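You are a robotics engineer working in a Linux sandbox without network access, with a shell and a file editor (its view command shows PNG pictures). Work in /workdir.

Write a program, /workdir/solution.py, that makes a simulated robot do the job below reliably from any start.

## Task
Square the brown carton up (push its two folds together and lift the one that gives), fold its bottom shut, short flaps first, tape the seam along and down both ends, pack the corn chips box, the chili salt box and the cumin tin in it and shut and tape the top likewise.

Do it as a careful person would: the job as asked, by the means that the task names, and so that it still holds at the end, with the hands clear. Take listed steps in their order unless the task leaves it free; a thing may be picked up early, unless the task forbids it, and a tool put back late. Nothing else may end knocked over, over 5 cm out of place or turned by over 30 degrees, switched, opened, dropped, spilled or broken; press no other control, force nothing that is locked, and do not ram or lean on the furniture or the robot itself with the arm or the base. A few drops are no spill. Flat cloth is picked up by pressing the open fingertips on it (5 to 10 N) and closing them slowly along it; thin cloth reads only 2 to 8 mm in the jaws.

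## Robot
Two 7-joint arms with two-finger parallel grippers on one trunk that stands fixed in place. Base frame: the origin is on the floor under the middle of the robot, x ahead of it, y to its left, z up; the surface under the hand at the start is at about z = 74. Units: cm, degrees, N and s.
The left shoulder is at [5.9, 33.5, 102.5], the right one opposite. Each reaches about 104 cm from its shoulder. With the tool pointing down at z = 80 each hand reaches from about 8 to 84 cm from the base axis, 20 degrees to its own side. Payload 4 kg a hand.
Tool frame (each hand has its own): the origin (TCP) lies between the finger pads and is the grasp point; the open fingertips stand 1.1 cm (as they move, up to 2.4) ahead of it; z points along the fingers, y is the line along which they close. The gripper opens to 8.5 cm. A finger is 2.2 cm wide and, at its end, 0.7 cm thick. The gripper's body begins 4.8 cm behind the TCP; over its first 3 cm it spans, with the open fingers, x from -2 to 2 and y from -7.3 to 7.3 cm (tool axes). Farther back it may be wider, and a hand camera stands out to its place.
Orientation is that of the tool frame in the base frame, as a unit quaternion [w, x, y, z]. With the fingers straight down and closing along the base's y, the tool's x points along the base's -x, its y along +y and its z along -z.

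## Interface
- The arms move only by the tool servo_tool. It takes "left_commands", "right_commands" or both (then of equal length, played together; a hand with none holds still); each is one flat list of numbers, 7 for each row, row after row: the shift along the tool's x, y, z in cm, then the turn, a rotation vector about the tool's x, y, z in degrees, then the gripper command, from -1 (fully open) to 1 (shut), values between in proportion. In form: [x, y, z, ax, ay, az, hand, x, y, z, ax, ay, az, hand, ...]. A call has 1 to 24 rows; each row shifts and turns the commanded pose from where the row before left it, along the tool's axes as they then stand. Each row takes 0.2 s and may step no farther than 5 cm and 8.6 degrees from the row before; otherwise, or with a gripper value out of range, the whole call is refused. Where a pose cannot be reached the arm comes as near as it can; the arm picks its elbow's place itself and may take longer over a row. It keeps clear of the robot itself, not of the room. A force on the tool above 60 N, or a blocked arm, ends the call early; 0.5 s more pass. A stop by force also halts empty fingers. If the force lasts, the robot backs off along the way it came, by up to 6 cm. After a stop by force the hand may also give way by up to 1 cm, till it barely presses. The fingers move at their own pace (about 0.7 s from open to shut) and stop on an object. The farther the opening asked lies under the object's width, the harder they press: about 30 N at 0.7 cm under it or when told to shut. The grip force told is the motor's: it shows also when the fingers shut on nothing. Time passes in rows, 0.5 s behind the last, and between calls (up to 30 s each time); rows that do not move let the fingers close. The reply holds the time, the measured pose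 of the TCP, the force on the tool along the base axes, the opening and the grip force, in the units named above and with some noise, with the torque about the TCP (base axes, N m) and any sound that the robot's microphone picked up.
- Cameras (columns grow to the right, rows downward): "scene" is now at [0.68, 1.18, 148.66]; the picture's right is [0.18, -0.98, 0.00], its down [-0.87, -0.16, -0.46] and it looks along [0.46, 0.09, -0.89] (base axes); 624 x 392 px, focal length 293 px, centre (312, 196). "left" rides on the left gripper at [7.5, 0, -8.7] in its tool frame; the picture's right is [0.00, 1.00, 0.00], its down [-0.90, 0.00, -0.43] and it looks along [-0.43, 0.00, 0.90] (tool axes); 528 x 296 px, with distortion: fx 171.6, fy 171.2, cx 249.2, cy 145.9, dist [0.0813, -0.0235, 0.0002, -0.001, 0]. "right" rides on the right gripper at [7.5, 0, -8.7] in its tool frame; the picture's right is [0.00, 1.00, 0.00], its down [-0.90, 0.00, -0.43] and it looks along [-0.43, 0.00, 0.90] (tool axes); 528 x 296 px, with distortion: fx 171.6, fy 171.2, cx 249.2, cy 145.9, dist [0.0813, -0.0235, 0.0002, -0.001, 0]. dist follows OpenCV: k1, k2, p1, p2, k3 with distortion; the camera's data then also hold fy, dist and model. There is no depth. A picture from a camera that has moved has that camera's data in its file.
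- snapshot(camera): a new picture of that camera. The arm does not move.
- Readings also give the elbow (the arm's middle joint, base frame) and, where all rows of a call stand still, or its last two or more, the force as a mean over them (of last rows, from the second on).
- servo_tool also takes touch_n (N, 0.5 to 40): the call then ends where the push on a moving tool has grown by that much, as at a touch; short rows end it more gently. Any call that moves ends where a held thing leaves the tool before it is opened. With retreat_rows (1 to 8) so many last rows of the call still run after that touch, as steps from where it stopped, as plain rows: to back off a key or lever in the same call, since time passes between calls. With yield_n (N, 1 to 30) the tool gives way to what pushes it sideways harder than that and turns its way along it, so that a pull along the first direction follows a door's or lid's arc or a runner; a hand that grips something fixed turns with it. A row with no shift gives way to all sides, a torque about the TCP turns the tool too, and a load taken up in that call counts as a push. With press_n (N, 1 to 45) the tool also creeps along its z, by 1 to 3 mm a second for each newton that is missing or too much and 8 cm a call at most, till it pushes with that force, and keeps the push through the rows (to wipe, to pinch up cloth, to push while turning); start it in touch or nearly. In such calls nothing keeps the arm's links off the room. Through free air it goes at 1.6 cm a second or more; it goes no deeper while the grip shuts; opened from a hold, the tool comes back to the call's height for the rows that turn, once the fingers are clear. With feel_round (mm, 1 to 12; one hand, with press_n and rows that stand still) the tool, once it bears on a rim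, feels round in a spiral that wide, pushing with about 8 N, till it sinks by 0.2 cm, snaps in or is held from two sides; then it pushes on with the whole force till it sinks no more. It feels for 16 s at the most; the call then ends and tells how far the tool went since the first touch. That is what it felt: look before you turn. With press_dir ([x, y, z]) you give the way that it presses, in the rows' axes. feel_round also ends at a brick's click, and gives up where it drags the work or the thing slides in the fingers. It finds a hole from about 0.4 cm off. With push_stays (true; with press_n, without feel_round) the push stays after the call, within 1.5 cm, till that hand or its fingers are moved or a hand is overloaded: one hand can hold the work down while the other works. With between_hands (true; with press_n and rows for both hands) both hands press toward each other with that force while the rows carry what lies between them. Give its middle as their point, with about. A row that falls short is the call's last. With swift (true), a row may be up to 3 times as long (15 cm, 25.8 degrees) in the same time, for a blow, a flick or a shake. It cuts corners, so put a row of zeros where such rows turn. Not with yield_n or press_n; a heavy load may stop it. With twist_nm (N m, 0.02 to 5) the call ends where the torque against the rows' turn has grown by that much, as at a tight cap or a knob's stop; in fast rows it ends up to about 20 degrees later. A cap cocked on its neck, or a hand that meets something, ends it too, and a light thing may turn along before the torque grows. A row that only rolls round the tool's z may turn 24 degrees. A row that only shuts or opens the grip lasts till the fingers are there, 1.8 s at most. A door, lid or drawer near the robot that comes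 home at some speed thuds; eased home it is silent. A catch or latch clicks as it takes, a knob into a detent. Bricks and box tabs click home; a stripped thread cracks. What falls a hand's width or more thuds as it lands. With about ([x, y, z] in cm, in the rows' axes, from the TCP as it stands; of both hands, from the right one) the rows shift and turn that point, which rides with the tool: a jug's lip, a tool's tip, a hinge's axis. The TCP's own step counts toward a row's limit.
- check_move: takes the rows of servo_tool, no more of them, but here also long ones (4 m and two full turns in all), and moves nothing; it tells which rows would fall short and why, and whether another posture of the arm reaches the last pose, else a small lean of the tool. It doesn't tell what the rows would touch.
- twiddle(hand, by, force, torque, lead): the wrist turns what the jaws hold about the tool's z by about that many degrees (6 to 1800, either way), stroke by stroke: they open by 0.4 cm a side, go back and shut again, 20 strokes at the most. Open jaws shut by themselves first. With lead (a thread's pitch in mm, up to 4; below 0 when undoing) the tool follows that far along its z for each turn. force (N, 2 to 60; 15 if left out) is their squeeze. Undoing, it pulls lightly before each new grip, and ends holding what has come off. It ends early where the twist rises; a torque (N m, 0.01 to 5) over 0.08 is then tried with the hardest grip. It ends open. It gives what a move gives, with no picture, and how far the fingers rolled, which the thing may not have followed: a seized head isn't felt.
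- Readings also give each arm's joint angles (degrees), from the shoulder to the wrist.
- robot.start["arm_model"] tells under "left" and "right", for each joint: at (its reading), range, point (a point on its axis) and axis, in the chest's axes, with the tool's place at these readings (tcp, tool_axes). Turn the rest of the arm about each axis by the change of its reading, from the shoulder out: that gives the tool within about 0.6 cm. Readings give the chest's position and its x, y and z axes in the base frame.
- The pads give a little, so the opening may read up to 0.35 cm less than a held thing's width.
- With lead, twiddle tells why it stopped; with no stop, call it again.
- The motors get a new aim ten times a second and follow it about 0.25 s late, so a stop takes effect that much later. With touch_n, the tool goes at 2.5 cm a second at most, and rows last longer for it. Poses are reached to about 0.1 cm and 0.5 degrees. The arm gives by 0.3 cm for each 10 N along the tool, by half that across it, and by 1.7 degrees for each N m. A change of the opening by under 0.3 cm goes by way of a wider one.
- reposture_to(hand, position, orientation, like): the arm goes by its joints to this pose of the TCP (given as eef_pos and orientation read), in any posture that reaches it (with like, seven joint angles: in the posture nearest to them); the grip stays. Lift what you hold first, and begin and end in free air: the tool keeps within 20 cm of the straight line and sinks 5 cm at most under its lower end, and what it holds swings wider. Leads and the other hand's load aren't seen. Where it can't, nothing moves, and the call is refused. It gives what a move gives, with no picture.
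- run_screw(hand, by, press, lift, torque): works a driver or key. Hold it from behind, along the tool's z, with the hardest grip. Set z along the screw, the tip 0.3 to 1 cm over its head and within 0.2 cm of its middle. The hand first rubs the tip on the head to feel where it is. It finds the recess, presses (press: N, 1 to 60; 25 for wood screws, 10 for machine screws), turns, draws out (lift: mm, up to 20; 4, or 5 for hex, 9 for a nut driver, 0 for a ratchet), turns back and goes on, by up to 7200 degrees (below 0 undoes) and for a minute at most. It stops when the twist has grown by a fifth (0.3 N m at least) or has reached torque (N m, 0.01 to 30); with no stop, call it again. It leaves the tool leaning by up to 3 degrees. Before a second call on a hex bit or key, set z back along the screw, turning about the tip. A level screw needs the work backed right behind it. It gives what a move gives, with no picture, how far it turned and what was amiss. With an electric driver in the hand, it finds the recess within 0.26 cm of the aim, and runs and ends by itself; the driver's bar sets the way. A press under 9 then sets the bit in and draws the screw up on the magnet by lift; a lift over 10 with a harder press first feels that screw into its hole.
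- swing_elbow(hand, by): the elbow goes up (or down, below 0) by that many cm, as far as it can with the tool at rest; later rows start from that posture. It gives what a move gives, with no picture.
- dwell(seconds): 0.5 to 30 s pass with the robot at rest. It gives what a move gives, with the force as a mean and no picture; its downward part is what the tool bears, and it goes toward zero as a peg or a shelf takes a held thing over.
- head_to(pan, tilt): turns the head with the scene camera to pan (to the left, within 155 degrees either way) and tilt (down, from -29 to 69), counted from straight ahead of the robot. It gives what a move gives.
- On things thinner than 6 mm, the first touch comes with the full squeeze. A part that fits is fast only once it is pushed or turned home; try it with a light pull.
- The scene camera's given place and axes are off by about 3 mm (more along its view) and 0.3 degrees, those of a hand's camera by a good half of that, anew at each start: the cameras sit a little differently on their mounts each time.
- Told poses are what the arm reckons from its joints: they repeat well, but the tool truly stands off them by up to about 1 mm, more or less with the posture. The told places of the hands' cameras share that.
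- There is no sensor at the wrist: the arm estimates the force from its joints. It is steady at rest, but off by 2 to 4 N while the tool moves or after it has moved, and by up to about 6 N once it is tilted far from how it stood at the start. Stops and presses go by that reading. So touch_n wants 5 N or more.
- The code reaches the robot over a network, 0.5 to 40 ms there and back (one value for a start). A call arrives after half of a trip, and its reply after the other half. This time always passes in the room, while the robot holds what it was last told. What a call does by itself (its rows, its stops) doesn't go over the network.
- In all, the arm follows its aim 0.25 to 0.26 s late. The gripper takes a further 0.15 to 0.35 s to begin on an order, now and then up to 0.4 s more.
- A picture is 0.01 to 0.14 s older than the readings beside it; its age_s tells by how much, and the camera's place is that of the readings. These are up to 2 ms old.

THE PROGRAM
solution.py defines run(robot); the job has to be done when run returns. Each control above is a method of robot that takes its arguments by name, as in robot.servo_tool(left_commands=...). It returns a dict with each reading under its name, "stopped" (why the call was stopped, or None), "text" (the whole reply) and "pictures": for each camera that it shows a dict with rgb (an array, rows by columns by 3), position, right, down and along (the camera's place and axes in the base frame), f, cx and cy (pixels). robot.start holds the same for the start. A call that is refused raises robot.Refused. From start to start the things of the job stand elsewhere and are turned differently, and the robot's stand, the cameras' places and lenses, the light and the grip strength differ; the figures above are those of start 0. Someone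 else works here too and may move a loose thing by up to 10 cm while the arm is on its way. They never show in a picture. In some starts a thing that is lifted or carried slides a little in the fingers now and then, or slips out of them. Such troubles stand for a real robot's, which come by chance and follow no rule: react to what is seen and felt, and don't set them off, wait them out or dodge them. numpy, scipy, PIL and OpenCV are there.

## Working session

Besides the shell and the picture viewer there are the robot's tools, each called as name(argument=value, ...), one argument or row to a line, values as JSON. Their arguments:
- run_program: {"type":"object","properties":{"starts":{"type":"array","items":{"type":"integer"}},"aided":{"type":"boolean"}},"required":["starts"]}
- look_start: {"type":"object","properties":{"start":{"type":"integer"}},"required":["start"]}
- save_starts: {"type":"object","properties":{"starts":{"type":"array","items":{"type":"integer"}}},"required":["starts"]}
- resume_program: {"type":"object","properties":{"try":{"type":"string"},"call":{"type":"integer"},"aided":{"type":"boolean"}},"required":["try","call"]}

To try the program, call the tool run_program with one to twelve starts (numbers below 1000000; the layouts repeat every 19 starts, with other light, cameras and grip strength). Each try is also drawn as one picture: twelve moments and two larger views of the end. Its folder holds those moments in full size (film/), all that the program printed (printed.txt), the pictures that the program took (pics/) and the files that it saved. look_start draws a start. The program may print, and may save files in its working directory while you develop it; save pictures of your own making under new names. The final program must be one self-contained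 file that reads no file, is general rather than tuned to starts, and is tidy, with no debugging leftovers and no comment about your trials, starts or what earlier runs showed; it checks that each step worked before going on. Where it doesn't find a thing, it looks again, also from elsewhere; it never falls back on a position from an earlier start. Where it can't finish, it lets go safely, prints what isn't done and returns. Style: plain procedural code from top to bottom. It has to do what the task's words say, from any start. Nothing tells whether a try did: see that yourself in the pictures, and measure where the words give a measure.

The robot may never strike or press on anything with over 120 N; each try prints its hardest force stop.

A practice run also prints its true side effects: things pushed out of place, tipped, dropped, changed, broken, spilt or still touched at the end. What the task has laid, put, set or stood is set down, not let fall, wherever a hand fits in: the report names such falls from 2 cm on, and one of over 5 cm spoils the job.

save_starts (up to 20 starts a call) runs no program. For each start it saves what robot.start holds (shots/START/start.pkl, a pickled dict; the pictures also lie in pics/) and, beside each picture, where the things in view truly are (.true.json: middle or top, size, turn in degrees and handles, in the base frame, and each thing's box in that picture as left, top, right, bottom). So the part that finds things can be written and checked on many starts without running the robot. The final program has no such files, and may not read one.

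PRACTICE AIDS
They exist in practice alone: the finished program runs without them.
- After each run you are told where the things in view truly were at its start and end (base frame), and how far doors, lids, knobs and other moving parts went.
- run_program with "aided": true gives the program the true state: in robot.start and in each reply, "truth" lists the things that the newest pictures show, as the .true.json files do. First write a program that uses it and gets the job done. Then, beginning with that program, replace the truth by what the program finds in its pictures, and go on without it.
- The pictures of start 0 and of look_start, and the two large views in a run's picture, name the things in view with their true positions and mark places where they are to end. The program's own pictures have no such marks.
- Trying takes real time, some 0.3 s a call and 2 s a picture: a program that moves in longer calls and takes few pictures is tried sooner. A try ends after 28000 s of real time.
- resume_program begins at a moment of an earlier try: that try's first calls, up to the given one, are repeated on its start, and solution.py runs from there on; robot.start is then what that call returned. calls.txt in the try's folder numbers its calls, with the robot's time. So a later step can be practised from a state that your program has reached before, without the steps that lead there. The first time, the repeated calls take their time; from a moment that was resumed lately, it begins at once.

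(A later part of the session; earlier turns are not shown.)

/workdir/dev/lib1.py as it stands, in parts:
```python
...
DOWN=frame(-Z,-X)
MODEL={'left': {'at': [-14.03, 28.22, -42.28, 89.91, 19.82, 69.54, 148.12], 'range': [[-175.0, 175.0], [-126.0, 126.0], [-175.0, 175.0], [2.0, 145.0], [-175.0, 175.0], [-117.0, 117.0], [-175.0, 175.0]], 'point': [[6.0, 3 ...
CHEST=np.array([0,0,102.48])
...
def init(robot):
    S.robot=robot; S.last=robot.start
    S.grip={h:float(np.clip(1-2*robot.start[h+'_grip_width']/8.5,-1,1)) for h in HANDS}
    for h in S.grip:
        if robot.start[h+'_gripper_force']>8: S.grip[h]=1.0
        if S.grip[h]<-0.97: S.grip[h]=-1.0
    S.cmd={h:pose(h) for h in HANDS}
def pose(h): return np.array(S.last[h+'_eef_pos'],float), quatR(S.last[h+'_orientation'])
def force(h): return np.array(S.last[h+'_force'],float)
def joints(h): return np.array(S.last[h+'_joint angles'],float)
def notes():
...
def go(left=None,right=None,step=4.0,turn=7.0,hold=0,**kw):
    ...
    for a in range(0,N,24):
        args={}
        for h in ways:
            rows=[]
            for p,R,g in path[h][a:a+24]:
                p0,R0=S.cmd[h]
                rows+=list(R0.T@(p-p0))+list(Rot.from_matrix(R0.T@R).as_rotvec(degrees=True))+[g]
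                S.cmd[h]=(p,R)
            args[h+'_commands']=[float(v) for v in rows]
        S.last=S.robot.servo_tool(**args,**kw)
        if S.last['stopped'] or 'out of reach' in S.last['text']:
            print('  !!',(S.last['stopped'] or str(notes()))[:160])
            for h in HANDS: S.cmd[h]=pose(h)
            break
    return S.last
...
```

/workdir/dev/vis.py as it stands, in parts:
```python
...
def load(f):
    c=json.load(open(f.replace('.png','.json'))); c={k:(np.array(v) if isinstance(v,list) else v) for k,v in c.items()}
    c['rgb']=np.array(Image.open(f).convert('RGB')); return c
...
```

View /workdir/view/lay.png

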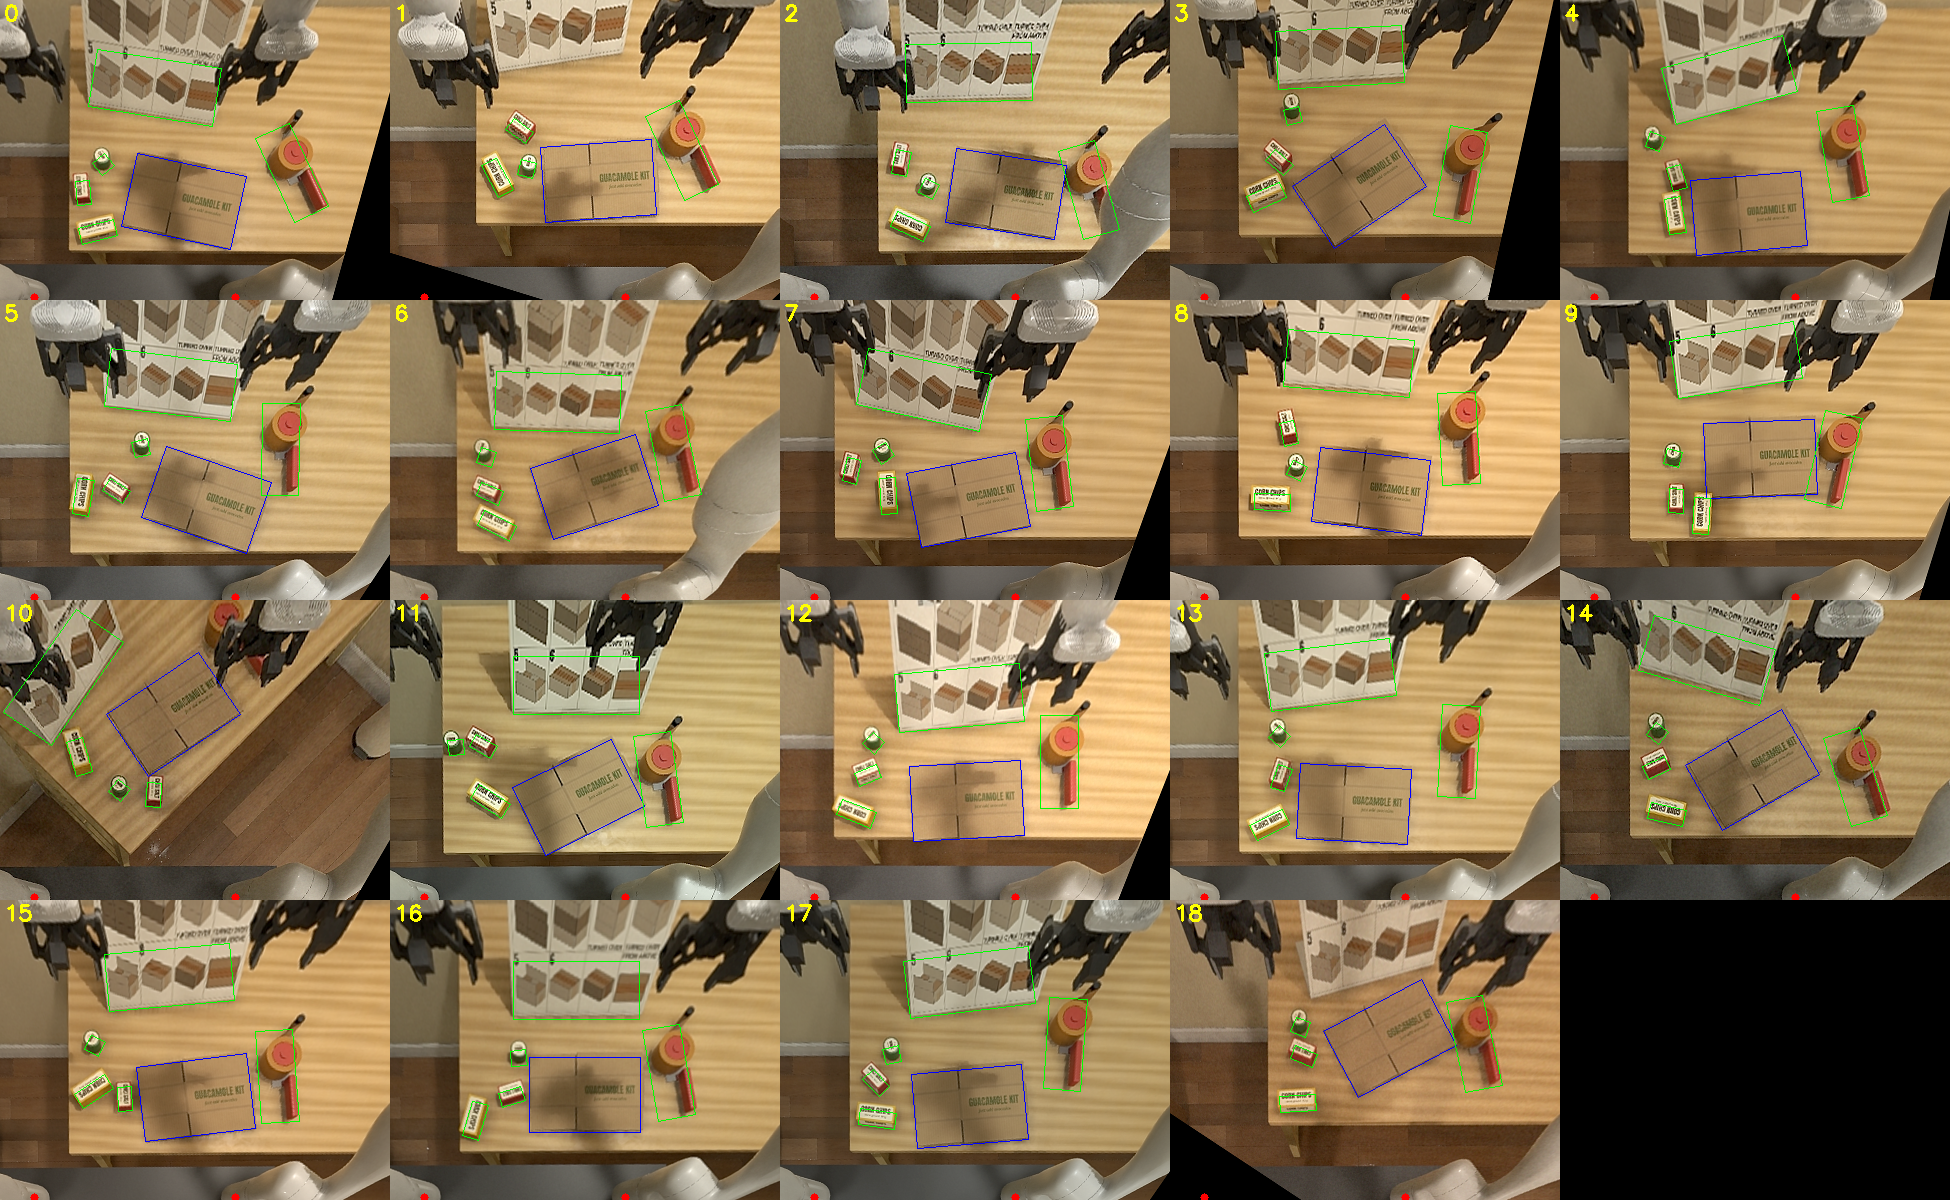

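```bash
cd /workdir; cat dev/layouts.py; python3 -c "
import json
d=json.load(open('shots/0/pics/000_scene.true.json'))
for t in d['things']: print(t)
"; python3 -c "import numba" ; python3 --version; python3 -c "import cv2,scipy,numpy;print(cv2.__version__,scipy.__version__,numpy.__version__)"
```

```text
import json,glob,numpy as np,cv2,sys
sys.path.insert(0,'dev'); import vis
ims=[]
for s in range(19):
    th={}
    for f in glob.glob(f'shots/{s}/pics/*.true.json'):
        d=json.load(open(f))
        for t in (d if isinstance(d,list) else d['things']): th[t['name']]=t
    c=vis.load(f'shots/{s}/pics/000_scene.png')
    S=3; im=vis.ortho(c,[0,0,74],[0,-1,0],[1,0,0],(-45,85),(5,105),S)
    def px(p): return (int((-p[1]+45)*S),int((105-p[0])*S))
    def rect(c,yaw,a0,a1,b0,b1,col):
        u=np.array([np.cos(np.radians(yaw)),np.sin(np.radians(yaw))]); v=np.array([-u[1],u[0]])
        cv2.polylines(im,[np.array([px(np.array(c[:2])+a*u+b*v) for a,b in((a0,b0),(a1,b0),(a1,b1),(a0,b1))])],True,col,1)
    for n,t in th.items():
        if n=='brown carton': rect(t['centre'],t['yaw'],-11,26,-12.5,12.5,(0,0,255))
        elif 'size' in t and 'centre' in t: a,b=t['size'][:2]; rect(t['centre'],t['yaw'],-a/2,a/2,-b/2,b/2,(0,255,0))
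    for y in(33.5,-33.5): cv2.circle(im,px((6,y)),4,(255,0,0),-1)
    cv2.putText(im,str(s),(4,20),0,.7,(255,255,0),2); ims.append(im)
vis.save('view/lay.png',ims,5,0.8)
{'name': 'brown carton', 'centre': [39.3, -9.0, 74.2], 'size': [22.0, 10.1, 0.4], 'yaw': -102.0, 'tilt': 0, 'foot_top_z': [74.0, 74.3]}
{'name': 'corn chips box', 'centre': [27.6, 12.2, 76.0], 'size': [12.0, 5.5, 4.0], 'yaw': -76.0, 'tilt': 0, 'foot_top_z': [74.0, 78.0], 'box': [266, 213, 313, 239]}
{'name': 'brown carton inside', 'top': [35.0, -8.1, 81.8], 'size': [20.8, 13.8], 'yaw': -102.0}
{'name': 'chili salt box', 'centre': [40.7, 17.2, 75.8], 'size': [8.0, 4.8, 3.6], 'yaw': 5.0, 'tilt': 0, 'foot_top_z': [74.0, 77.6], 'box': [272, 166, 294, 197]}
{'name': 'cumin tin', 'centre': [50.2, 10.6, 75.9], 'size': [5.2, 5.2, 3.8], 'yaw': -141.0, 'tilt': 0, 'foot_top_z': [74.0, 77.8], 'box': [303, 148, 321, 169]}
{'name': 'brown carton back top flap', 'centre': [44.9, -25.5, 75.1], 'handles': [[47.8, -26.2, 75.1]], 'moves': 'turns', 'axis': [0.21, 0.98, 0.0], 'pivot': [41.2, -24.7, 75.1], 'now': 0.0, 'shut_open': [90.0, 0.0], 'box': [393, 172, 473, 220]}
{'name': 'brown carton back wall', 'centre': [36.2, -23.7, 75.1], 'moves': 'turns', 'axis': [-0.98, 0.21, 0.0], 'pivot': [33.9, -34.4, 74.9], 'now': 178.0, 'shut_open': [90.0, 0.0], 'box': [381, 192, 471, 254]}
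{'name': 'brown carton front top flap', 'centre': [48.0, -10.9, 74.2], 'handles': [[50.9, -11.5, 74.2]], 'moves': 'turns', 'axis': [-0.21, -0.98, 0.0], 'pivot': [44.3, -10.1, 74.2], 'now': 0.0, 'shut_open': [90.0, 0.0], 'box': [354, 158, 399, 192]}
{'name': 'brown carton left top flap', 'centre': [48.4, -7.4, 74.8], 'handles': [[51.3, -8.0, 74.8]], 'moves': 'turns', 'axis': [0.21, 0.98, -0.03], 'pivot': [44.6, -6.6, 74.8], 'now': 0.0, 'shut_open': [90.0, 0.0], 'box': [343, 158, 398, 193]}
{'name': 'brown carton left wall', 'centre': [40.1, -5.6, 74.8], 'moves': 'turns', 'axis': [-0.98, 0.21, 0.0], 'pivot': [38.5, -12.9, 74.9], 'now': 2.0, 'shut_open': [90.0, 0.0], 'box': [330, 177, 391, 222]}
{'name': 'brown carton back bottom flap', 'centre': [27.5, -21.8, 75.1], 'handles': [[23.9, -24.7, 75.1]], 'moves': 'turns', 'axis': [-0.21, -0.98, 0.0], 'pivot': [31.2, -22.6, 75.1], 'now': 0.0, 'shut_open': [90.0, 0.0], 'box': [374, 223, 462, 281]}
{'name': 'brown carton front bottom flap', 'centre': [30.7, -7.2, 74.2], 'handles': [[28.5, -3.0, 74.2]], 'moves': 'turns', 'axis': [0.21, 0.98, 0.0], 'pivot': [34.4, -8.0, 74.2], 'now': 0.0, 'shut_open': [90.0, 0.0], 'box': [321, 224, 397, 259]}
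{'name': 'red tape gun', 'centre': [47.4, -52.3, 76.9], 'size': [30.7, 12.5, 5.8], 'yaw': 25.0, 'tilt': 0, 'foot_top_z': [74.0, 79.8], 'handles': [[39.7, -57.9, 76.9]], 'box': [499, 147, 583, 253]}
{'name': 'carton leaflet', 'centre': [75.8, -6.7, 87.3], 'size': [42.0, 19.3, 26.5], 'yaw': -99.0, 'tilt': 0, 'foot_top_z': [74.0, 100.5], 'box': [309, 8, 480, 146]}
{'name': 'brown carton left bottom flap', 'centre': [31.8, -3.8, 74.8], 'handles': [[28.4, -5.5, 74.9]], 'moves': 'turns', 'axis': [-0.21, -0.98, 0.03], 'pivot': [35.5, -4.6, 74.8], 'now': 0.0, 'shut_open': [90.0, 0.0], 'box': [321, 203, 381, 246]}
Python 3.13.15
4.12.0 1.16.1 2.3.5Traceback (most recent call last):
  File "<string>", line 1, in <module>
    import numba
ModuleNotFoundError: No module named 'numba'
```

View /workdir/start0/pics/000_scene.png

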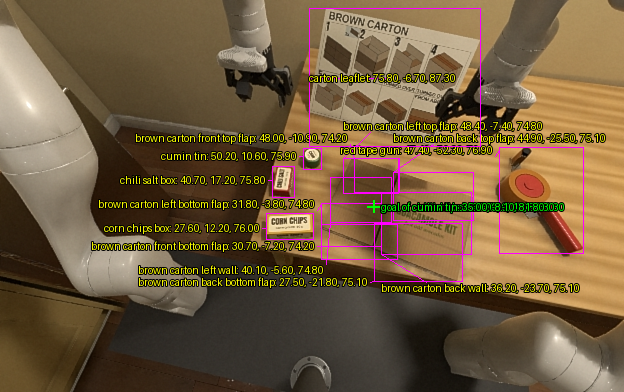

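```bash
cd /workdir; cat dev/e9.py; for r in 016 017; do cut -c1-220 runs/${r}_start0/printed.txt | tail -32; done; cut -c1-260 runs/032_start0/printed.txt | tail -40
```

```text
def run(robot):
    init(robot)
    c=np.array([39.3,-9.0,74]); a=np.radians(-102); u=np.array([np.cos(a),np.sin(a),0]); v=np.cross(Z,u)
    A=c-11*u; B=c+11*u; tl=14; s=12.4
    RR=frame(-Z*cosd(tl)-u*sind(tl),-v); o=RR[:,1]*np.sign(RR[:,1]@u)
    def tip(p): return (p-RR[:,2]*1.1-o*4.25,RR,-1)
    def hook(s,th,down=0):
        C=B+s*u+u*(15*cosd(th)+0.3)+Z*(15*sind(th)+0.75-down)
        return tip(C+RR[:,2]*8.5*np.tan(np.radians(tl)))
    dn=.1
    mx,hold=VAR
    go(right=[hook(s,th,dn) for th in list(range(110,mx,5))+[mx]],step=1.5); carton('in')
    wait(hold); carton('held')
    for a in range(130,69,-15):
        go(right=[hook(s,th,dn-.2 if th>100 else -1) for th in (a,a-5,a-10)],step=.7); carton(f'{a-10}')
== 8 0.4 1.0 4 F9 w2.0 t2 | F13 w2.0 t2 | F17 w2.1 t2 | F20 w2.1 t2 | F22 w3.1 t1 | F25 w6.3 t0
th 10 t22.3 c [39.3, -9.0, 74.2] yaw -102.0 tilt 0 | bF0 bK0 bL0 tF0 tK0 tL0 wK168 wL12 | FL [ 4.1 28.9  5.8] FR [ -3.  -27.6   1.7]
th 15 t23.4 c [39.3, -9.0, 74.2] yaw -102.0 tilt 0 | bF0 bK0 bL0 tF0 tK0 tL0 wK163 wL17 | FL [ 3.5 23.   4.6] FR [ -4.9 -24.3   3.4]
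th 20 t24.6 c [39.3, -9.0, 74.2] yaw -102.0 tilt 0 | bF0 bK0 bL0 tF0 tK0 tL0 wK159 wL21 | FL [ 3.2 15.8  3.2] FR [ -1.8 -12.5   3. ]
th 30 t26.1 c [39.3, -9.0, 74.2] yaw -102.0 tilt 0 | bF0 bK0 bL0 tF0 tK0 tL0 wK151 wL29 | FL [ 2.3 10.8  2.2] FR [ -1.4 -10.7   2.1]
th 40 t27.3 c [39.3, -8.7, 74.2] yaw -102.0 tilt 0 | bF0 bK0 bL0 tF0 tK0 tL0 wK143 wL37 | FL [ 0.6  5.8 -0.5] FR [ 0.2 -8.9  1.6]
th 50 t28.4 c [39.0, -10.6, 74.3] yaw -102.0 tilt 1 | bF0 bK0 bL0 tF0 tK0 tL0 wK133 wL47 | FL [ 0.   8.9 -1.9] FR [ 0.  -7.2  1. ]
th 60 t29.9 c [38.3, -14.2, 74.4] yaw -102.0 tilt 1 | bF0 bK0 bL0 tF0 tK0 tL0 wK123 wL57 | FL [ 0.7 12.4 -0.6] FR [ 0.  -7.6  5. ]
th 70 t31.5 c [37.5, -18.0, 74.6] yaw -102.0 tilt 2 | bF0 bK0 bL0 tF0 tK0 tL0 wK112 wL68 | FL [ 1.8 14.   0.5] FR [ 0.1 -5.7 11.8]
th 80 t32.8 c [36.6, -21.7, 74.8] yaw -102.0 tilt 3 | bF0 bK0 bL0 tF0 tK0 tL0 wK97 wL83 | FL [-0.6  2.2 -1.6] FR [ 2.3 -1.8 -1.9]
th 90 t34.0 c [36.4, -22.7, 74.9] yaw -102.0 tilt 3 | bF0 bK0 bL0 tF0 tK0 tL0 wK86 wL94 | FL [-2.3  2.  -2.2] FR [ 2.8 -3.   0. ]
th 98 t35.1 c [36.4, -22.7, 74.9] yaw -102.0 tilt 3 | bF0 bK0 bL0 tF0 tK0 tL0 wK77 wL103 | FL [-1.1  1.8 -2.1] FR [ 1.9 -2.3 -0.9]
 t 35.1 stop None []
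    left [ 39.04 -10.36  75.5 ] err [ 0.04  0.07 -0.19] 0.2 F [-1.1  1.8 -2.1] T [-0.24 -0.15  0.03] w 8.53 0.0 q [   2   67  -55  105 -124  -17   22] el [ 44.  33. 119.]
    right [ 35.31 -27.58  90.17] err [-0.03  0.06  0.02] 0.1 F [ 1.9 -2.3 -0.9] T [0.03 0.3  0.13] w 8.53 0.6 q [-62  42 -89 128  41  50 118] el [ 18. -58. 134.]
press t36.9 c [36.5, -22.7, 74.9] yaw -102.0 tilt 4 | bF0 bK0 bL0 bR-0 tF0 tK0 tL0 wK74 wL106 | FL [ 1.2  5.  -1. ] FR [-0.3 -3.8  7.8]
left off t40.0 c [36.8, -21.2, 74.2] yaw -102.0 tilt 0 | bF0 bK0 bL0 bR-0 tF0 tK0 tL0 wK83 wL97 | FL [-0.5  0.4 -1.1] FR [ 1.9 -0.2  1.5]
110 t41.4 c [36.8, -21.1, 74.2] yaw -102.0 tilt 0 | bF0 bK0 bL0 bR-0 tF0 tK0 tL0 wK72 wL108 | FL [-1.6  0.5 -0.6] FR [ 0.4 -0.1  3.2]
120 t42.8 c [36.8, -21.1, 74.2] yaw -102.0 tilt 0 | bF0 bK0 bL0 bR-0 tF0 tK0 tL0 wK61 wL119 | FL [-1.4  0.7 -1.1] FR [0.2 0.3 2.3]
130 t44.1 c [36.8, -20.9, 74.2] yaw -102.0 tilt 0 | bF0 bK0 bL0 bR-0 tF0 tK0 tL0 wK50 wL130 | FL [-1.7  0.6 -1.4] FR [0.7 0.8 0.8]
140 t45.4 c [37.2, -19.8, 74.2] yaw -102.0 tilt 0 | bF0 bK0 bL0 bR-0 tF0 tK0 tL0 wK45 wL135 | FL [-1.2 -0.2 -1.1] FR [ -0.5 -10.4  24.5]
  !! stopped in row 4 (right hand): the force on the tool passed its limit at 72 N (the readings are from after the stop); the commanded pose is now the measured one ['stops so far: 1, the hardest at 72 N', 'stopped in r
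148 t46.8 c [37.4, -19.1, 74.2] yaw -102.0 tilt 0 | bF0 bK0 bL0 bR-0 tF0 tK0 tL0 wK45 wL135 | FL [-0.2 -0.5 -0.3] FR [ 2.  -1.5  3.9]
  !! stopped in row 5 (right hand): the force on the tool passed its limit at 70 N (the readings are from after the stop); the commanded pose is now the measured one ['stops so far: 2, the hardest at 72 N', 'stopped in r
155 t48.1 c [37.4, -19.0, 74.2] yaw -102.0 tilt 0 | bF0 bK0 bL0 bR-0 tF0 tK0 tL0 wK45 wL135 | FL [-0.1 -0.5 -1.9] FR [ 0.2 -1.9  5. ]
140 t49.7 c [37.4, -19.0, 74.2] yaw -102.0 tilt 0 | bF0 bK0 bL0 bR-0 tF0 tK0 tL0 tR-0 wK45 wL135 wR135 | FL [-0.8 -0.8 -1.7] FR [ 6.5  4.2 15.2]
130 t51.0 c [36.9, -19.9, 74.2] yaw -102.0 tilt 0 | bF0 bK0 bL0 bR-0 tF0 tK0 tL0 tR-0 wK52 wL128 wR128 | FL [ 0.1 -0.1 -1.4] FR [2.1 1.9 0. ]
120 t52.4 c [36.9, -19.9, 74.2] yaw -102.0 tilt 0 | bF0 bK0 bL0 bR-0 tF0 tK0 tL0 tR-0 wK62 wL118 wR118 | FL [ 0.1 -0.3 -1.6] FR [ 1.   0.5 -1. ]
110 t53.7 c [36.9, -19.9, 74.2] yaw -102.0 tilt 0 | bF0 bK0 bL0 bR-0 tF0 tK0 tL0 tR-0 wK74 wL106 wR106 | FL [ 0.4 -0.2 -2.1] FR [ 1.   0.1 -0.3]
100 t55.0 c [36.9, -19.9, 74.2] yaw -102.0 tilt 0 | bF0 bK0 bL0 bR-0 tF0 tK0 tL0 tR-0 wK89 wL91 wR91 | FL [ 0.5 -0.1 -1.7] FR [ 2.1 -0.8 -1.3]
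90 t56.4 c [36.9, -19.9, 74.2] yaw -102.0 tilt 0 | bF0 bK0 bL0 bR-0 tF0 tK0 tL0 tR-0 wK90 wL90 wR90 | FL [-0.1 -0.5 -0.8] FR [-1.3  0.8 -0.5]
off t58.3 c [36.9, -19.9, 74.2] yaw -102.0 tilt 0 | bF0 bK0 bL0 bR-0 tF0 tK0 tL0 tR-0 wK90 wL90 wR90 | FL [-0.6  0.  -0.9] FR [ 1.2  1.4 -1.2]
off t61.9 c [36.9, -19.9, 74.2] yaw -102.0 tilt 0 | bF0 bK0 bL0 bR-0 tF0 tK0 tL0 tR-0 wK90 wL90 wR90 | FL [-1.  -0.5 -0.9] FR [ 1.4  0.7 -1.4]
corner t484.6 c [34.2, -19.3, 86.6] yaw -100.0 tilt 90 | bF90 bK90 bL94 bR93 tF1 tL-0 tR-0 wK92 wL88 wR88 | FL [-1.9 -1.4 21.9] FR [ 1.4  1.8 -6. ]
      ['heard: rip'] 2.2
z 1.2 t485.7 c [34.2, -19.3, 86.6] yaw -100.0 tilt 90 | bF90 bK90 bL94 bR93 tF1 tL-0 tR-0 wK92 wL88 wR88 | FL [-1.7 -1.3 21.8] FR [ 1.4  1.6 -6.2]
      [] 2.2
z 0.9 t486.8 c [34.2, -19.3, 86.6] yaw -100.0 tilt 90 | bF90 bK90 bL94 bR93 tF1 tL-0 tR-0 wK92 wL88 wR88 | FL [-1.6 -1.2 21.9] FR [ 2.3  0.1 -0.1]
      [] 2.2
z 0.6 t488.0 c [34.2, -19.3, 86.6] yaw -100.0 tilt 90 | bF90 bK90 bL94 bR93 tF1 tL-0 tR-0 wK92 wL88 wR88 | FL [-1.8 -0.9 21.8] FR [ 2.8 -0.3  3.3]
      [] 2.2
s 8 t489.9 c [34.2, -19.3, 86.6] yaw -100.0 tilt 90 | bF90 bK90 bL94 bR93 tF1 tL-0 tR-0 wK92 wL88 wR88 | FL [-0.9 -0.9 21.7] FR [ 3.3 -1.7  1.9]
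      ['heard: rip, rip'] 2.2
s 6 t491.4 c [34.2, -19.3, 86.6] yaw -100.0 tilt 90 | bF90 bK90 bL94 bR93 tF1 tL-0 tR-0 wK92 wL88 wR88 | FL [-0.4 -0.2 21.2] FR [3.4 0.6 1. ]
      ['heard: rip'] 2.2
s 4 t493.0 c [34.2, -19.3, 86.6] yaw -100.0 tilt 90 | bF90 bK90 bL94 bR93 tF1 tL-0 tR-0 wK92 wL88 wR88 | FL [-0.8 -0.9 21. ] FR [ 1.2  0.7 -0.7]
      ['heard: rip'] 2.2
  !! stopped in row 6 (left hand): the held thing left the tool; the commanded pose is now the measured one
left up t494.6 c [34.1, -19.3, 86.6] yaw -101.0 tilt 90 | bF90 bK90 bL94 bR93 tF1 tL-0 tR-0 wK92 wL88 wR88 | FL [-1.7  0.5  2.3] FR [ 1.5  1.5 -5.1]
      ['stopped in row 6 (left hand): the held thing left the tool; the commanded pose is now the measured one'] 2.2
left up t497.8 c [34.1, -19.3, 86.6] yaw -101.0 tilt 90 | bF90 bK90 bL94 bR93 tF1 tR-0 wK92 wL88 wR88 | FL [-0.7 -0.2  0. ] FR [ 3.7  1.4 -5.4]
      [] 2.2
s 0 t502.1 c [34.1, -19.3, 86.6] yaw -101.0 tilt 90 | bF90 bK90 bL94 bR93 tF1 tR-0 wK92 wL88 wR88 | FL [-0.7  0.9 -0.6] FR [ 1.8  1.4 -5.6]
      [] 2.2
s -4 t507.2 c [34.1, -19.3, 86.6] yaw -101.0 tilt 90 | bF90 bK90 bL94 bR93 tF1 tL-0 wK92 wL88 wR88 | FL [-1.2  0.5 -0.6] FR [ 3.   2.5 -7.1]
      [] 2.2
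s -8 t512.4 c [34.1, -19.3, 86.6] yaw -101.0 tilt 90 | bF90 bK90 bL94 bR93 tF1 tL-0 wK92 wL88 wR88 | FL [-0.1  0.2 -0.8] FR [ 1.6  2.2 -6.8]
      ['heard: snap'] 2.2
s -11 t516.1 c [34.1, -19.3, 86.6] yaw -101.0 tilt 90 | bF90 bK90 bL94 bR93 tF1 tL-0 wK92 wL88 wR88 | FL [-1.5  0.7  0.6] FR [ 2.7  2.8 -7.8]
      [] 2.2
 t 516.1 stop None []
    left [ 55.53   9.25 106.86] err [ 0.12 -0.08 -0.18] 0.2 F [-1.5  0.7  0.6] T [-0.17 -0.18  0.18] w 8.53 0.1 q [ -14   41  -56   64   10   80 -112] el [ 32.  40. 135.]
    right [ 45.11   1.31 110.03] err [-0.25  0.48  1.8 ] 2.5 F [ 2.7  2.8 -7.8] T [-0.36 -0.23 -0.18] w 2.2 29.7 q [ -96  -41 -147   69   37   87  127] el [  7.  -5. 134.]
```

```bash
cd /workdir; mkdir -p src; cat > src/p1_core.py <<'EOF'
"""Square up a flat carton, tape its bottom, pack three goods and tape its top.

Poses are 4 x 4 matrices, in cm and degrees. A path is a list of (pose, jaw opening).
The carton's frame has its origin on the table under its middle, x along its length, z up.
"""
from types import SimpleNamespace

import cv2
import numpy as np
from scipy.spatial.transform import Rotation

HANDS = ('left', 'right')
SIDE = {'left': -1, 'right': 1}
X, Y, Z = np.eye(3)
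TABLE_Z = 74.0
OPEN = 8.5

S = SimpleNamespace()  # what is known about the robot and the things


class Failed(Exception):
    """A step did not work."""


# ---------------------------------------------------------------- geometry

def sind(angle):
    return np.sin(np.radians(angle))


def cosd(angle):
    return np.cos(np.radians(angle))


def wrap(angle, period=360):
    return (angle + period / 2) % period - period / 2


def unit(v):
    return np.asarray(v, float) / np.linalg.norm(v)


def shift(x, y, z):
    pose = np.eye(4)
    pose[:3, 3] = x, y, z
    return pose


def turn(axis, angle):
    pose = np.eye(4)
    pose[:3, :3] = Rotation.from_rotvec(axis * angle, degrees=True).as_matrix()
    return pose


def on_table(x, y, yaw):
    return shift(x, y, TABLE_Z) @ turn(Z, yaw)


def yaw_of(pose):
    return np.degrees(np.arctan2(pose[1, 0], pose[0, 0]))


def moved(pose, points):
    return np.asarray(points, float) @ pose[:3, :3].T + pose[:3, 3]


def tool_pose(point, target, z, x):
    """The pose with these z and x axes that brings a point of the tool to the target."""
    z = unit(z)
    x = unit(x - z * (x @ z))
    pose = np.eye(4)
    pose[:3, :3] = np.column_stack([x, np.cross(z, x), z])
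    pose[:3, 3] = target - pose[:3, :3] @ point
    return pose


def difference(a, b):
    """The shift and the rotation vector, in the axes of pose a, that lead to pose b."""
    d = np.linalg.inv(a) @ b
    return d[:3, 3], Rotation.from_matrix(d[:3, :3]).as_rotvec(degrees=True)


def apart(a, b):
    """Distance and angle between two poses."""
    return tuple(np.linalg.norm(d) for d in difference(a, b))


def placed(frame, paths):
    return {hand: [(frame @ pose, jaws) for pose, jaws in path] for hand, path in paths.items()}


def both(make, arguments):
    """Paths for both hands, from a function of the hand's side and further arguments."""
    return {hand: [make(SIDE[hand], *a) for a in arguments] for hand in HANDS}


def subdivide(paths, step, angle):
    """Cut the hands' paths into equally many short pieces; a shorter path waits at its end."""
    fine = {hand: [path[0]] for hand, path in paths.items()}
    for i in range(1, max(map(len, paths.values()))):
        ends = {hand: path[min(i, len(path) - 1)] for hand, path in paths.items()}
        legs = {hand: difference(fine[hand][-1][0], ends[hand][0]) for hand in paths}
        need = max(max(np.linalg.norm(d) / step, np.linalg.norm(r) / angle) for d, r in legs.values())
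        count = max(1, int(np.ceil(need - 1e-6)))
        for hand, (d, r) in legs.items():
            start = fine[hand][-1][0]
            fine[hand] += [(start @ shift(*d * k / count) @ turn(r, k / count), ends[hand][1])
                           for k in range(1, count + 1)]
    return fine


# ---------------------------------------------------------------- the arms' shape and reach

def tip_z(jaws):
    """How far the fingertips stand ahead of the grasp point."""
    return np.interp(jaws, [0, 2, 4, 6, 8.5], [2.4, 2.35, 2.15, 1.8, 1.1])


def read_arm(hand, start):
    model = start['arm_model'][hand]
    chest = shift(*start['chest position'])
    chest[:3, :3] = np.transpose(start['chest axes'])
    points = moved(chest, model['point'])
    axes = np.array([unit(chest[:3, :3] @ axis) for axis in model['axis']])
    twists = np.zeros((7, 4, 4))
    twists[:, :3, :3] = np.cross(np.eye(3), axes[:, None])
    twists[:, :3, 3] = np.cross(points, axes)
    tool_axes = np.array(model['tool_axes'])
    low, high = np.transpose(model['range'])
    return SimpleNamespace(at=np.array(model['at']), low=low, high=high, points=points, axes=axes, twists=twists,
                           tool=chest @ tool_pose(np.zeros(3), model['tcp'], tool_axes[2], tool_axes[0]))


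def forward(hand, q):
    """Tool poses, joint points and joint axes for an array of postures."""
    arm = S.arm[hand]
    a = np.radians(q - arm.at)[..., None, None]
    links = np.eye(4) + np.sin(a) * arm.twists + (1 - np.cos(a)) * (arm.twists @ arm.twists)
    for i in range(1, 7):
        links[..., i, :, :] = links[..., i - 1, :, :] @ links[..., i, :, :]
    points = (links[..., :3, :3] @ arm.points[..., None])[..., 0] + links[..., :3, 3]
    axes = (links[..., :3, :3] @ arm.axes[..., None])[..., 0]
    return links[..., 6, :, :] @ arm.tool, points, axes


def step_toward(hand, q, target):
    """The least joint motion toward a pose, as the servo makes it, and the error before it."""
    tool, points, axes = forward(hand, q)
    twist = np.cross(tool[:, :3, :3], target[:3, :3], axis=-2).sum(-1) / 2
    error = np.hstack([target[:3, 3] - tool[:, :3, 3], 20 * twist])
    jacobian = np.concatenate([np.cross(axes, tool[:, None, :3, 3] - points), 20 * axes], -1)
    normal = jacobian.transpose(0, 2, 1) @ jacobian + 0.3 * np.eye(6)
    change = (jacobian @ np.linalg.solve(normal, error[..., None]))[..., 0]
    change /= np.maximum(1, np.abs(change).max(-1, keepdims=True) / 0.6)
    return q + np.degrees(change), np.abs(tool - target).max((1, 2))


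def joint_margin(hand, q):
    return np.minimum(q - S.arm[hand].low, S.arm[hand].high - q).min(-1)


def postures(hand, pose):
    """Many different sets of joint angles that bring the tool to a pose."""
    q = np.random.default_rng(0).uniform(S.arm[hand].low, S.arm[hand].high, (240, 7))
    for _ in range(22):
        q, error = step_toward(hand, q, pose)
    q = wrap(q)
    return q[(error < 0.02) & (joint_margin(hand, q) > 2)]


def hand_balls(jaws):
    """Balls (x, y, z, radius) that fill the gripper, its camera and the wrist."""
    finger = [(0, jaws / 2, tip_z(jaws) - 1, 1.0), (0, jaws / 2 + 0.6, tip_z(jaws) - 3, 1.3),
              (0, 2.0 + 0.42 * jaws, tip_z(jaws) - 5.6, 1.9), (0, 4.4 + 0.13 * jaws, -7, 2.0),
              (5.7, 2.4, -15.7, 3.0)]
    body = [(0, 0, -8, 3.2), (0, 0, -12, 4.0), (-3.8, 0, -10, 2.4), (8.2, 0, -9.7, 2.4),
            (0, 0, -18, 4.5), (0, 0, -24, 5.0)]
    return np.array(finger + [(x, -y, z, r) for x, y, z, r in finger] + body)


def arm_balls(hand, q, jaws):
    """Balls that fill the arm, the hand and its load, for postures [time, choice, joint]."""
    tool, points, _ = forward(hand, q)
    local = np.array([np.vstack([hand_balls(w), S.load[hand]]) for w in jaws])[:, None]
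    ends = local[..., :3] @ tool[..., :3, :3].swapaxes(-1, -2) + tool[..., None, :3, 3]
    shares = np.array([[.6, .4, 0], [.4, .6, 0], [.2, .8, 0], [0, 1, 0],
                       [0, .75, .25], [0, .5, .5], [0, .25, .75], [0, 0, 1]])
    radii = np.r_[6.5, 6.5, 6.5, 7.5, 6.5, 6, 5.5, 6, local[0, 0, :, 3]]
    return np.concatenate([shares @ points[..., [1, 3, 5], :], ends], -2), radii


def ball_gap(a, radii_a, b, radii_b):
    square = (a * a).sum(-1)[..., :, None] + (b * b).sum(-1)[..., None, :] - 2 * a @ b.swapaxes(-1, -2)
    return (np.sqrt(np.maximum(square, 0)) - radii_a[:, None] - radii_b).min((-1, -2))


def obstacles(skip):
    """Boxes (pose, half size) for the robot's trunk, the bounds of the work space and the things."""
    boxes = [(shift(-2, 0, 80), (8, 8, 80)), (shift(0, 153, 100), (200, 100, 100)),
             (shift(200, 0, 100), (100, 200, 100)), (shift(-122, 0, 100), (100, 200, 100))]
    boxes += [(shift(*S.arm[hand].points[1] - 18 * Z), (5, 5, 20)) for hand in HANDS]
    for name, pose in S.where.items():
        if name not in skip:
            boxes += [(pose @ shift(*np.add(low, high) / 2), np.subtract(high, low) / 2)
                      for low, high in S.shape[name]]
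    return boxes


def free_room(balls, radii, skip=()):
    """How far the balls stay from the table, the obstacles and the arm's own upper part."""
    room = np.minimum((balls[..., 2] - radii).min(-1) - TABLE_Z + 0.6,
                      ball_gap(balls[..., :4, :], radii[:4], balls[..., 8:, :], radii[8:]))
    for pose, half in obstacles(skip):
        outside = np.maximum(np.abs((balls - pose[:3, 3]) @ pose[:3, :3]) - half, 0)
        room = np.minimum(room, (np.sqrt(np.einsum('...i,...i', outside, outside)) - radii).min(-1))
    return room


def other(hand):
    return HANDS[1 - HANDS.index(hand)]


def resting_balls(hand):
    return arm_balls(hand, joints(hand)[None, None], [S.goal[hand][1]])


def follow(hand, path, q, skip):
    """Follow a fine path from each start posture; the best dozen that get through, with their marks."""
    track = [q]
    for pose, _ in path[1:]:
        q, error = step_toward(hand, step_toward(hand, track[-1], pose)[0], pose)
        good = (error < 0.3) & (joint_margin(hand, q) > 1) & (np.abs(q - track[-1]).max(-1) < 25)
        track = [t[good] for t in track + [q]]
    track = np.array(track)
    if track.size == 0:
        return None
    balls, radii = arm_balls(hand, track, [jaws for _, jaws in path])
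    room = free_room(balls, radii, skip).min(0)
    elbow = free_room(balls[..., :9, :], radii[:9], skip).min(0)
    mark = (np.minimum(joint_margin(hand, track).min(0), 20) / 10 + np.minimum(room, 2) / 2
            + np.minimum(elbow, 6) / 6 - np.abs(track[0] - joints(hand)).max(-1) / 300)
    best = [i for i in np.argsort(-mark) if room[i] > 0][:12]
    return SimpleNamespace(q=track[0, best], mark=mark[best], balls=balls[:, best], radii=radii) if best else None


def plan(paths, skip=(), fixed=()):
    """The best start postures for the hands' paths and their mark, or None. Fixed hands keep theirs."""
    fine = subdivide(paths, 3.0, 7.0)
    found = {}
    for hand, path in fine.items():
        found[hand] = follow(hand, path, joints(hand)[None] if hand in fixed else postures(hand, path[0][0]), skip)
        if not found[hand]:
            return None
    if len(found) == 1:
        (hand, best), = found.items()
        return SimpleNamespace(q={hand: best.q[0]}, mark=best.mark[0], paths=paths)
    left, right = found['left'], found['right']
    gap = np.array([ball_gap(left.balls[:, [i]], left.radii, right.balls, right.radii).min(0)
                    for i in range(len(left.q))])
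    mark = np.where(gap > 0, np.minimum(left.mark[:, None], right.mark) + (left.mark[:, None] + right.mark) / 20
                    + np.minimum(gap, 4) / 4, -np.inf)
    i, j = np.unravel_index(mark.argmax(), mark.shape)
    if gap[i, j] <= 0:
        return None
    return SimpleNamespace(q={'left': left.q[i], 'right': right.q[j]}, mark=mark[i, j], paths=paths)


def route(hand, goal, jaws):
    """Postures that lead from the present one to the goal clear of everything, or None."""
    start, arm, rest = joints(hand), S.arm[hand], resting_balls(other(hand))
    shares = np.linspace(0, 1, 21)[:, None, None]

    def room(q):
        balls, radii = arm_balls(hand, q, [jaws] * len(q))
        return np.minimum(free_room(balls, radii), ball_gap(balls, radii, *rest) - 1.5)

    def clear(a, b):
        q = a + shares * (b - a)
        wanted = np.minimum(5, np.minimum(first + np.abs(q - start).max(-1) / 10,
                                          last + np.abs(q - goal).max(-1) / 10) - 0.7)
        return (room(q) > wanted).all(0)

    first, last = room(np.array([[start, goal]]))[0]
    if last < -1.5:
        return None
    if clear(start[None], goal[None])[0]:
        return [goal]
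    reached, leading = [], []
    for spread in (15, 25, 40, 40, 60, 60, 90):
        via = start + S.random.uniform(-0.1, 1.1, (120, 1)) * (goal - start) + S.random.normal(0, spread, (120, 7))
        via = np.clip(via, arm.low + 6, arm.high - 6)
        via = via[room(via[None])[0] > 5]
        if len(via):
            reached += list(via[clear(start[None], via)])
            leading += list(via[clear(via, goal[None])])
        pairs = sorted(((a, b) for a in reached[:60] for b in leading[:60]),
                       key=lambda ab: np.abs(np.diff([start, *ab, goal], axis=0)).max(-1).sum())[:150]
        if pairs:
            good = clear(*np.transpose(pairs, (1, 0, 2)))
            if good.any():
                return [*pairs[good.argmax()], goal]
    return None


# ---------------------------------------------------------------- moving

def pose_of(hand):
    w, x, y, z = S.last[hand + '_orientation']
    pose = shift(*S.last[hand + '_eef_pos'])
    pose[:3, :3] = Rotation.from_quat([x, y, z, w]).as_matrix()
    return pose


def joints(hand):
    return np.array(S.last[hand + '_joint angles'], float)


def force(hand):
    return np.array(S.last[hand + '_force'], float)


def width(hand):
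    return S.last[hand + '_grip_width']


def wait(seconds):
    S.last = S.robot.dwell(seconds=seconds)


def play(rows):
    """Send up to 24 fine steps for both hands."""
    commands = {}
    for hand, path in rows.items():
        numbers = []
        for pose, jaws in path:
            numbers += [*np.concatenate(difference(S.aim[hand], pose)), np.clip(1 - 2 * jaws / OPEN, -1, 1)]
            S.aim[hand] = pose
        commands[hand + '_commands'] = [float(n) for n in numbers]
    S.last = S.robot.servo_tool(**commands)
    S.heard += [line for line in S.last['text'].split('\n') if line.startswith('heard')]


def go(paths, step=3.0, rest=0):
    """Move along the paths, at most `step` cm a row, and stand still for `rest` rows."""
    paths = {hand: list(paths.get(hand, [S.goal[hand]])) for hand in HANDS}
    S.goal = {hand: path[-1] for hand, path in paths.items()}
    for _ in range(12):
        fine = subdivide({hand: [(S.aim[hand], 0)] + path for hand, path in paths.items()}, step, min(7, 1 + 3 * step))
        fine = {hand: path[1:] + path[-1:] * rest for hand, path in fine.items()}
        for first in range(0, len(fine['left']), 24):
            play({hand: path[first:first + 24] for hand, path in fine.items()})
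            if S.last['stopped'] or 'out of reach' in S.last['text']:
                break
        else:
            return
        S.aim = {hand: pose_of(hand) for hand in HANDS}
        if 'left the tool' not in (S.last['stopped'] or ''):
            break
        off = [sum(apart(S.aim[hand], pose)[0] for hand, (pose, _) in zip(HANDS, row))
               for row in zip(*(fine[hand][first:first + 24] for hand in HANDS))]
        paths = {hand: path[first + int(np.argmin(off)):] for hand, path in fine.items()}
    S.goal = {hand: (S.aim[hand], S.goal[hand][1]) for hand in HANDS}
    raise Failed(S.last['stopped'] or 'a pose is out of reach')


def reposture(hand, pose, q):
    x, y, z, w = Rotation.from_matrix(pose[:3, :3]).as_quat().tolist()
    S.last = S.robot.reposture_to(hand=hand, position=pose[:3, 3].tolist(), orientation=[w, x, y, z], like=q.tolist())
    if S.last['stopped']:
        S.aim = {h: pose_of(h) for h in HANDS}
        S.goal[hand] = (S.aim[hand], S.goal[hand][1])
        raise Failed(S.last['stopped'])
    S.aim[hand] = pose
    S.goal[hand] = (pose, S.goal[hand][1])


def travel(hand, q, pose, jaws):
    """Bring an arm through free air to a posture and its pose; tells whether there was a way."""
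    for _ in range(5):
        stations = route(hand, q, S.goal[hand][1])
        if stations is None:
            return False
        steps, start = [], joints(hand)
        for station in stations:
            count = int(np.ceil(np.abs(station - start).max() / 35))
            steps += [start + (station - start) * k / count for k in range(1, count + 1)]
            start = station
        try:
            for posture in steps[:-1]:
                reposture(hand, forward(hand, posture)[0], posture)
            reposture(hand, pose, q)
        except S.robot.Refused:
            continue
        if jaws != S.goal[hand][1]:
            go({hand: [(pose, jaws)]}, rest=3)
        return True
    return False


def park(hand):
    """Lift a hand to its own side, where it hides nothing and is in nobody's way."""
    options = [{hand: [(tool_pose(np.zeros(3), (x, -SIDE[hand] * y - 8, z), -Z, turn(Z, yaw)[:3, 0]), S.goal[hand][1])]}
               for x, y, z in ((36, 40, 106), (40, 36, 114)) for yaw in (0, 90, 180, 270)]
    plans = sorted(filter(None, map(plan, options)), key=lambda p: -p.mark)
    if not any(travel(hand, p.q[hand], *p.paths[hand][0]) for p in plans):
        raise Failed(f'the {hand} arm finds no way to its side')


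def take_up(chosen):
    """Bring the arms to the start of planned paths, moving one aside if it bars the other's way."""
    waiting = list(chosen.q)
    for attempt in range(4):
        count = len(waiting)
        waiting = [hand for hand in waiting if not travel(hand, chosen.q[hand], *chosen.paths[hand][0])]
        if not waiting:
            return
        if len(waiting) == count:
            aside = other(waiting[0])
            park(aside)
            if aside in chosen.q and aside not in waiting:
                waiting.append(aside)
    raise Failed('the arms find no way to their places')


def begin(robot):
    S.robot, S.last = robot, robot.start
    S.arm = {hand: read_arm(hand, robot.start) for hand in HANDS}
    S.aim = {hand: pose_of(hand) for hand in HANDS}
    S.goal = {hand: (S.aim[hand], OPEN) for hand in HANDS}
    S.load = {hand: np.zeros((0, 4)) for hand in HANDS}
    S.where, S.shape, S.heard = {}, {}, []
    S.random = np.random.default_rng(1)
EOF
cat > dev/off.py <<'EOF'
# offline harness
import pickle,json,glob,time,sys
for f in sys.argv[0:0] or ['src/p1_core.py']: exec(open(f).read())
np.set_printoptions(precision=2, suppress=True, linewidth=200)
def things(s):
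    th={}
    for f in glob.glob(f'shots/{s}/pics/*.true.json'):
        for t in json.load(open(f))['things']: th[t['name']]=t
    return th
def fake(s):
    st=pickle.load(open(f'shots/{s}/start.pkl','rb'))
    begin(SimpleNamespace(start=st)); return things(s)
EOF
cat > dev/t.py <<'EOF'
exec(open('dev/off.py').read())
th=fake(0)
for h in HANDS: print(apart(forward(h,joints(h))[0],pose_of(h)))
T=tool_pose(np.zeros(3),(40,0,80),-Z,X)
t=time.time(); q=postures('left',T); print(len(q),time.time()-t); print(np.round(q[:12]))
t=time.time(); p=plan({'left':[(T,8),(shift(20,10,10)@T,8)],'right':[(shift(0,-25,0)@T,8)]}); print(p.q,p.mark,time.time()-t)
t=time.time(); print(route('left',p.q['left'],8),time.time()-t)
EOF
python3 dev/t.py
```

```text
(np.float64(0.0605936544430039), np.float64(0.14873596955424603))
(np.float64(0.01976734948143624), np.float64(0.08466653611736272))
110 0.014520406723022461
[[  84.   61.   72.  101.  -63.   69.    8.]
 [-115.  -45. -142.   99.  -35.   49.  -11.]
 [  49.   40.    8.  100.   -8.   41.  -37.]
 [  49.   40.    7.  100.   -7.   41.  -38.]
 [  51.   40.   10.  100.  170.  -41.  145.]
 [-158.  -43.  150.  101. -150.  -44.  113.]
 [  21.   46.  -38.   99.   37.   48.  -75.]
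 [   6.   67.  -75.   98. -112.  -73.   82.]
 [-132.  -40. -169.   99.  -11.   42.  -32.]
 [ -98.  -66. -102.   98.  -67.   76.   11.]
 [  13.   53.  -52.   98.   50.   55.  -85.]
 [   6.   85.  -98.   98.   84.   97. -104.]]
{'left': array([   8.58,   59.87,  -65.  ,   98.24, -119.55,  -64.31,   86.92]), 'right': array([ 45.59,  35.74,  45.57, 124.87, -43.98,  36.91,  31.67])} 4.7267294319206705 0.06112098693847656
[array([-14.06,  38.69, -52.27,  94.79, -35.14,  19.78,  99.11]), array([-14.06,  38.69, -52.27,  94.79, -35.14,  19.78,  99.11]), array([   8.58,   59.87,  -65.  ,   98.24, -119.55,  -64.31,   86.92])] 0.09443068504333496
```

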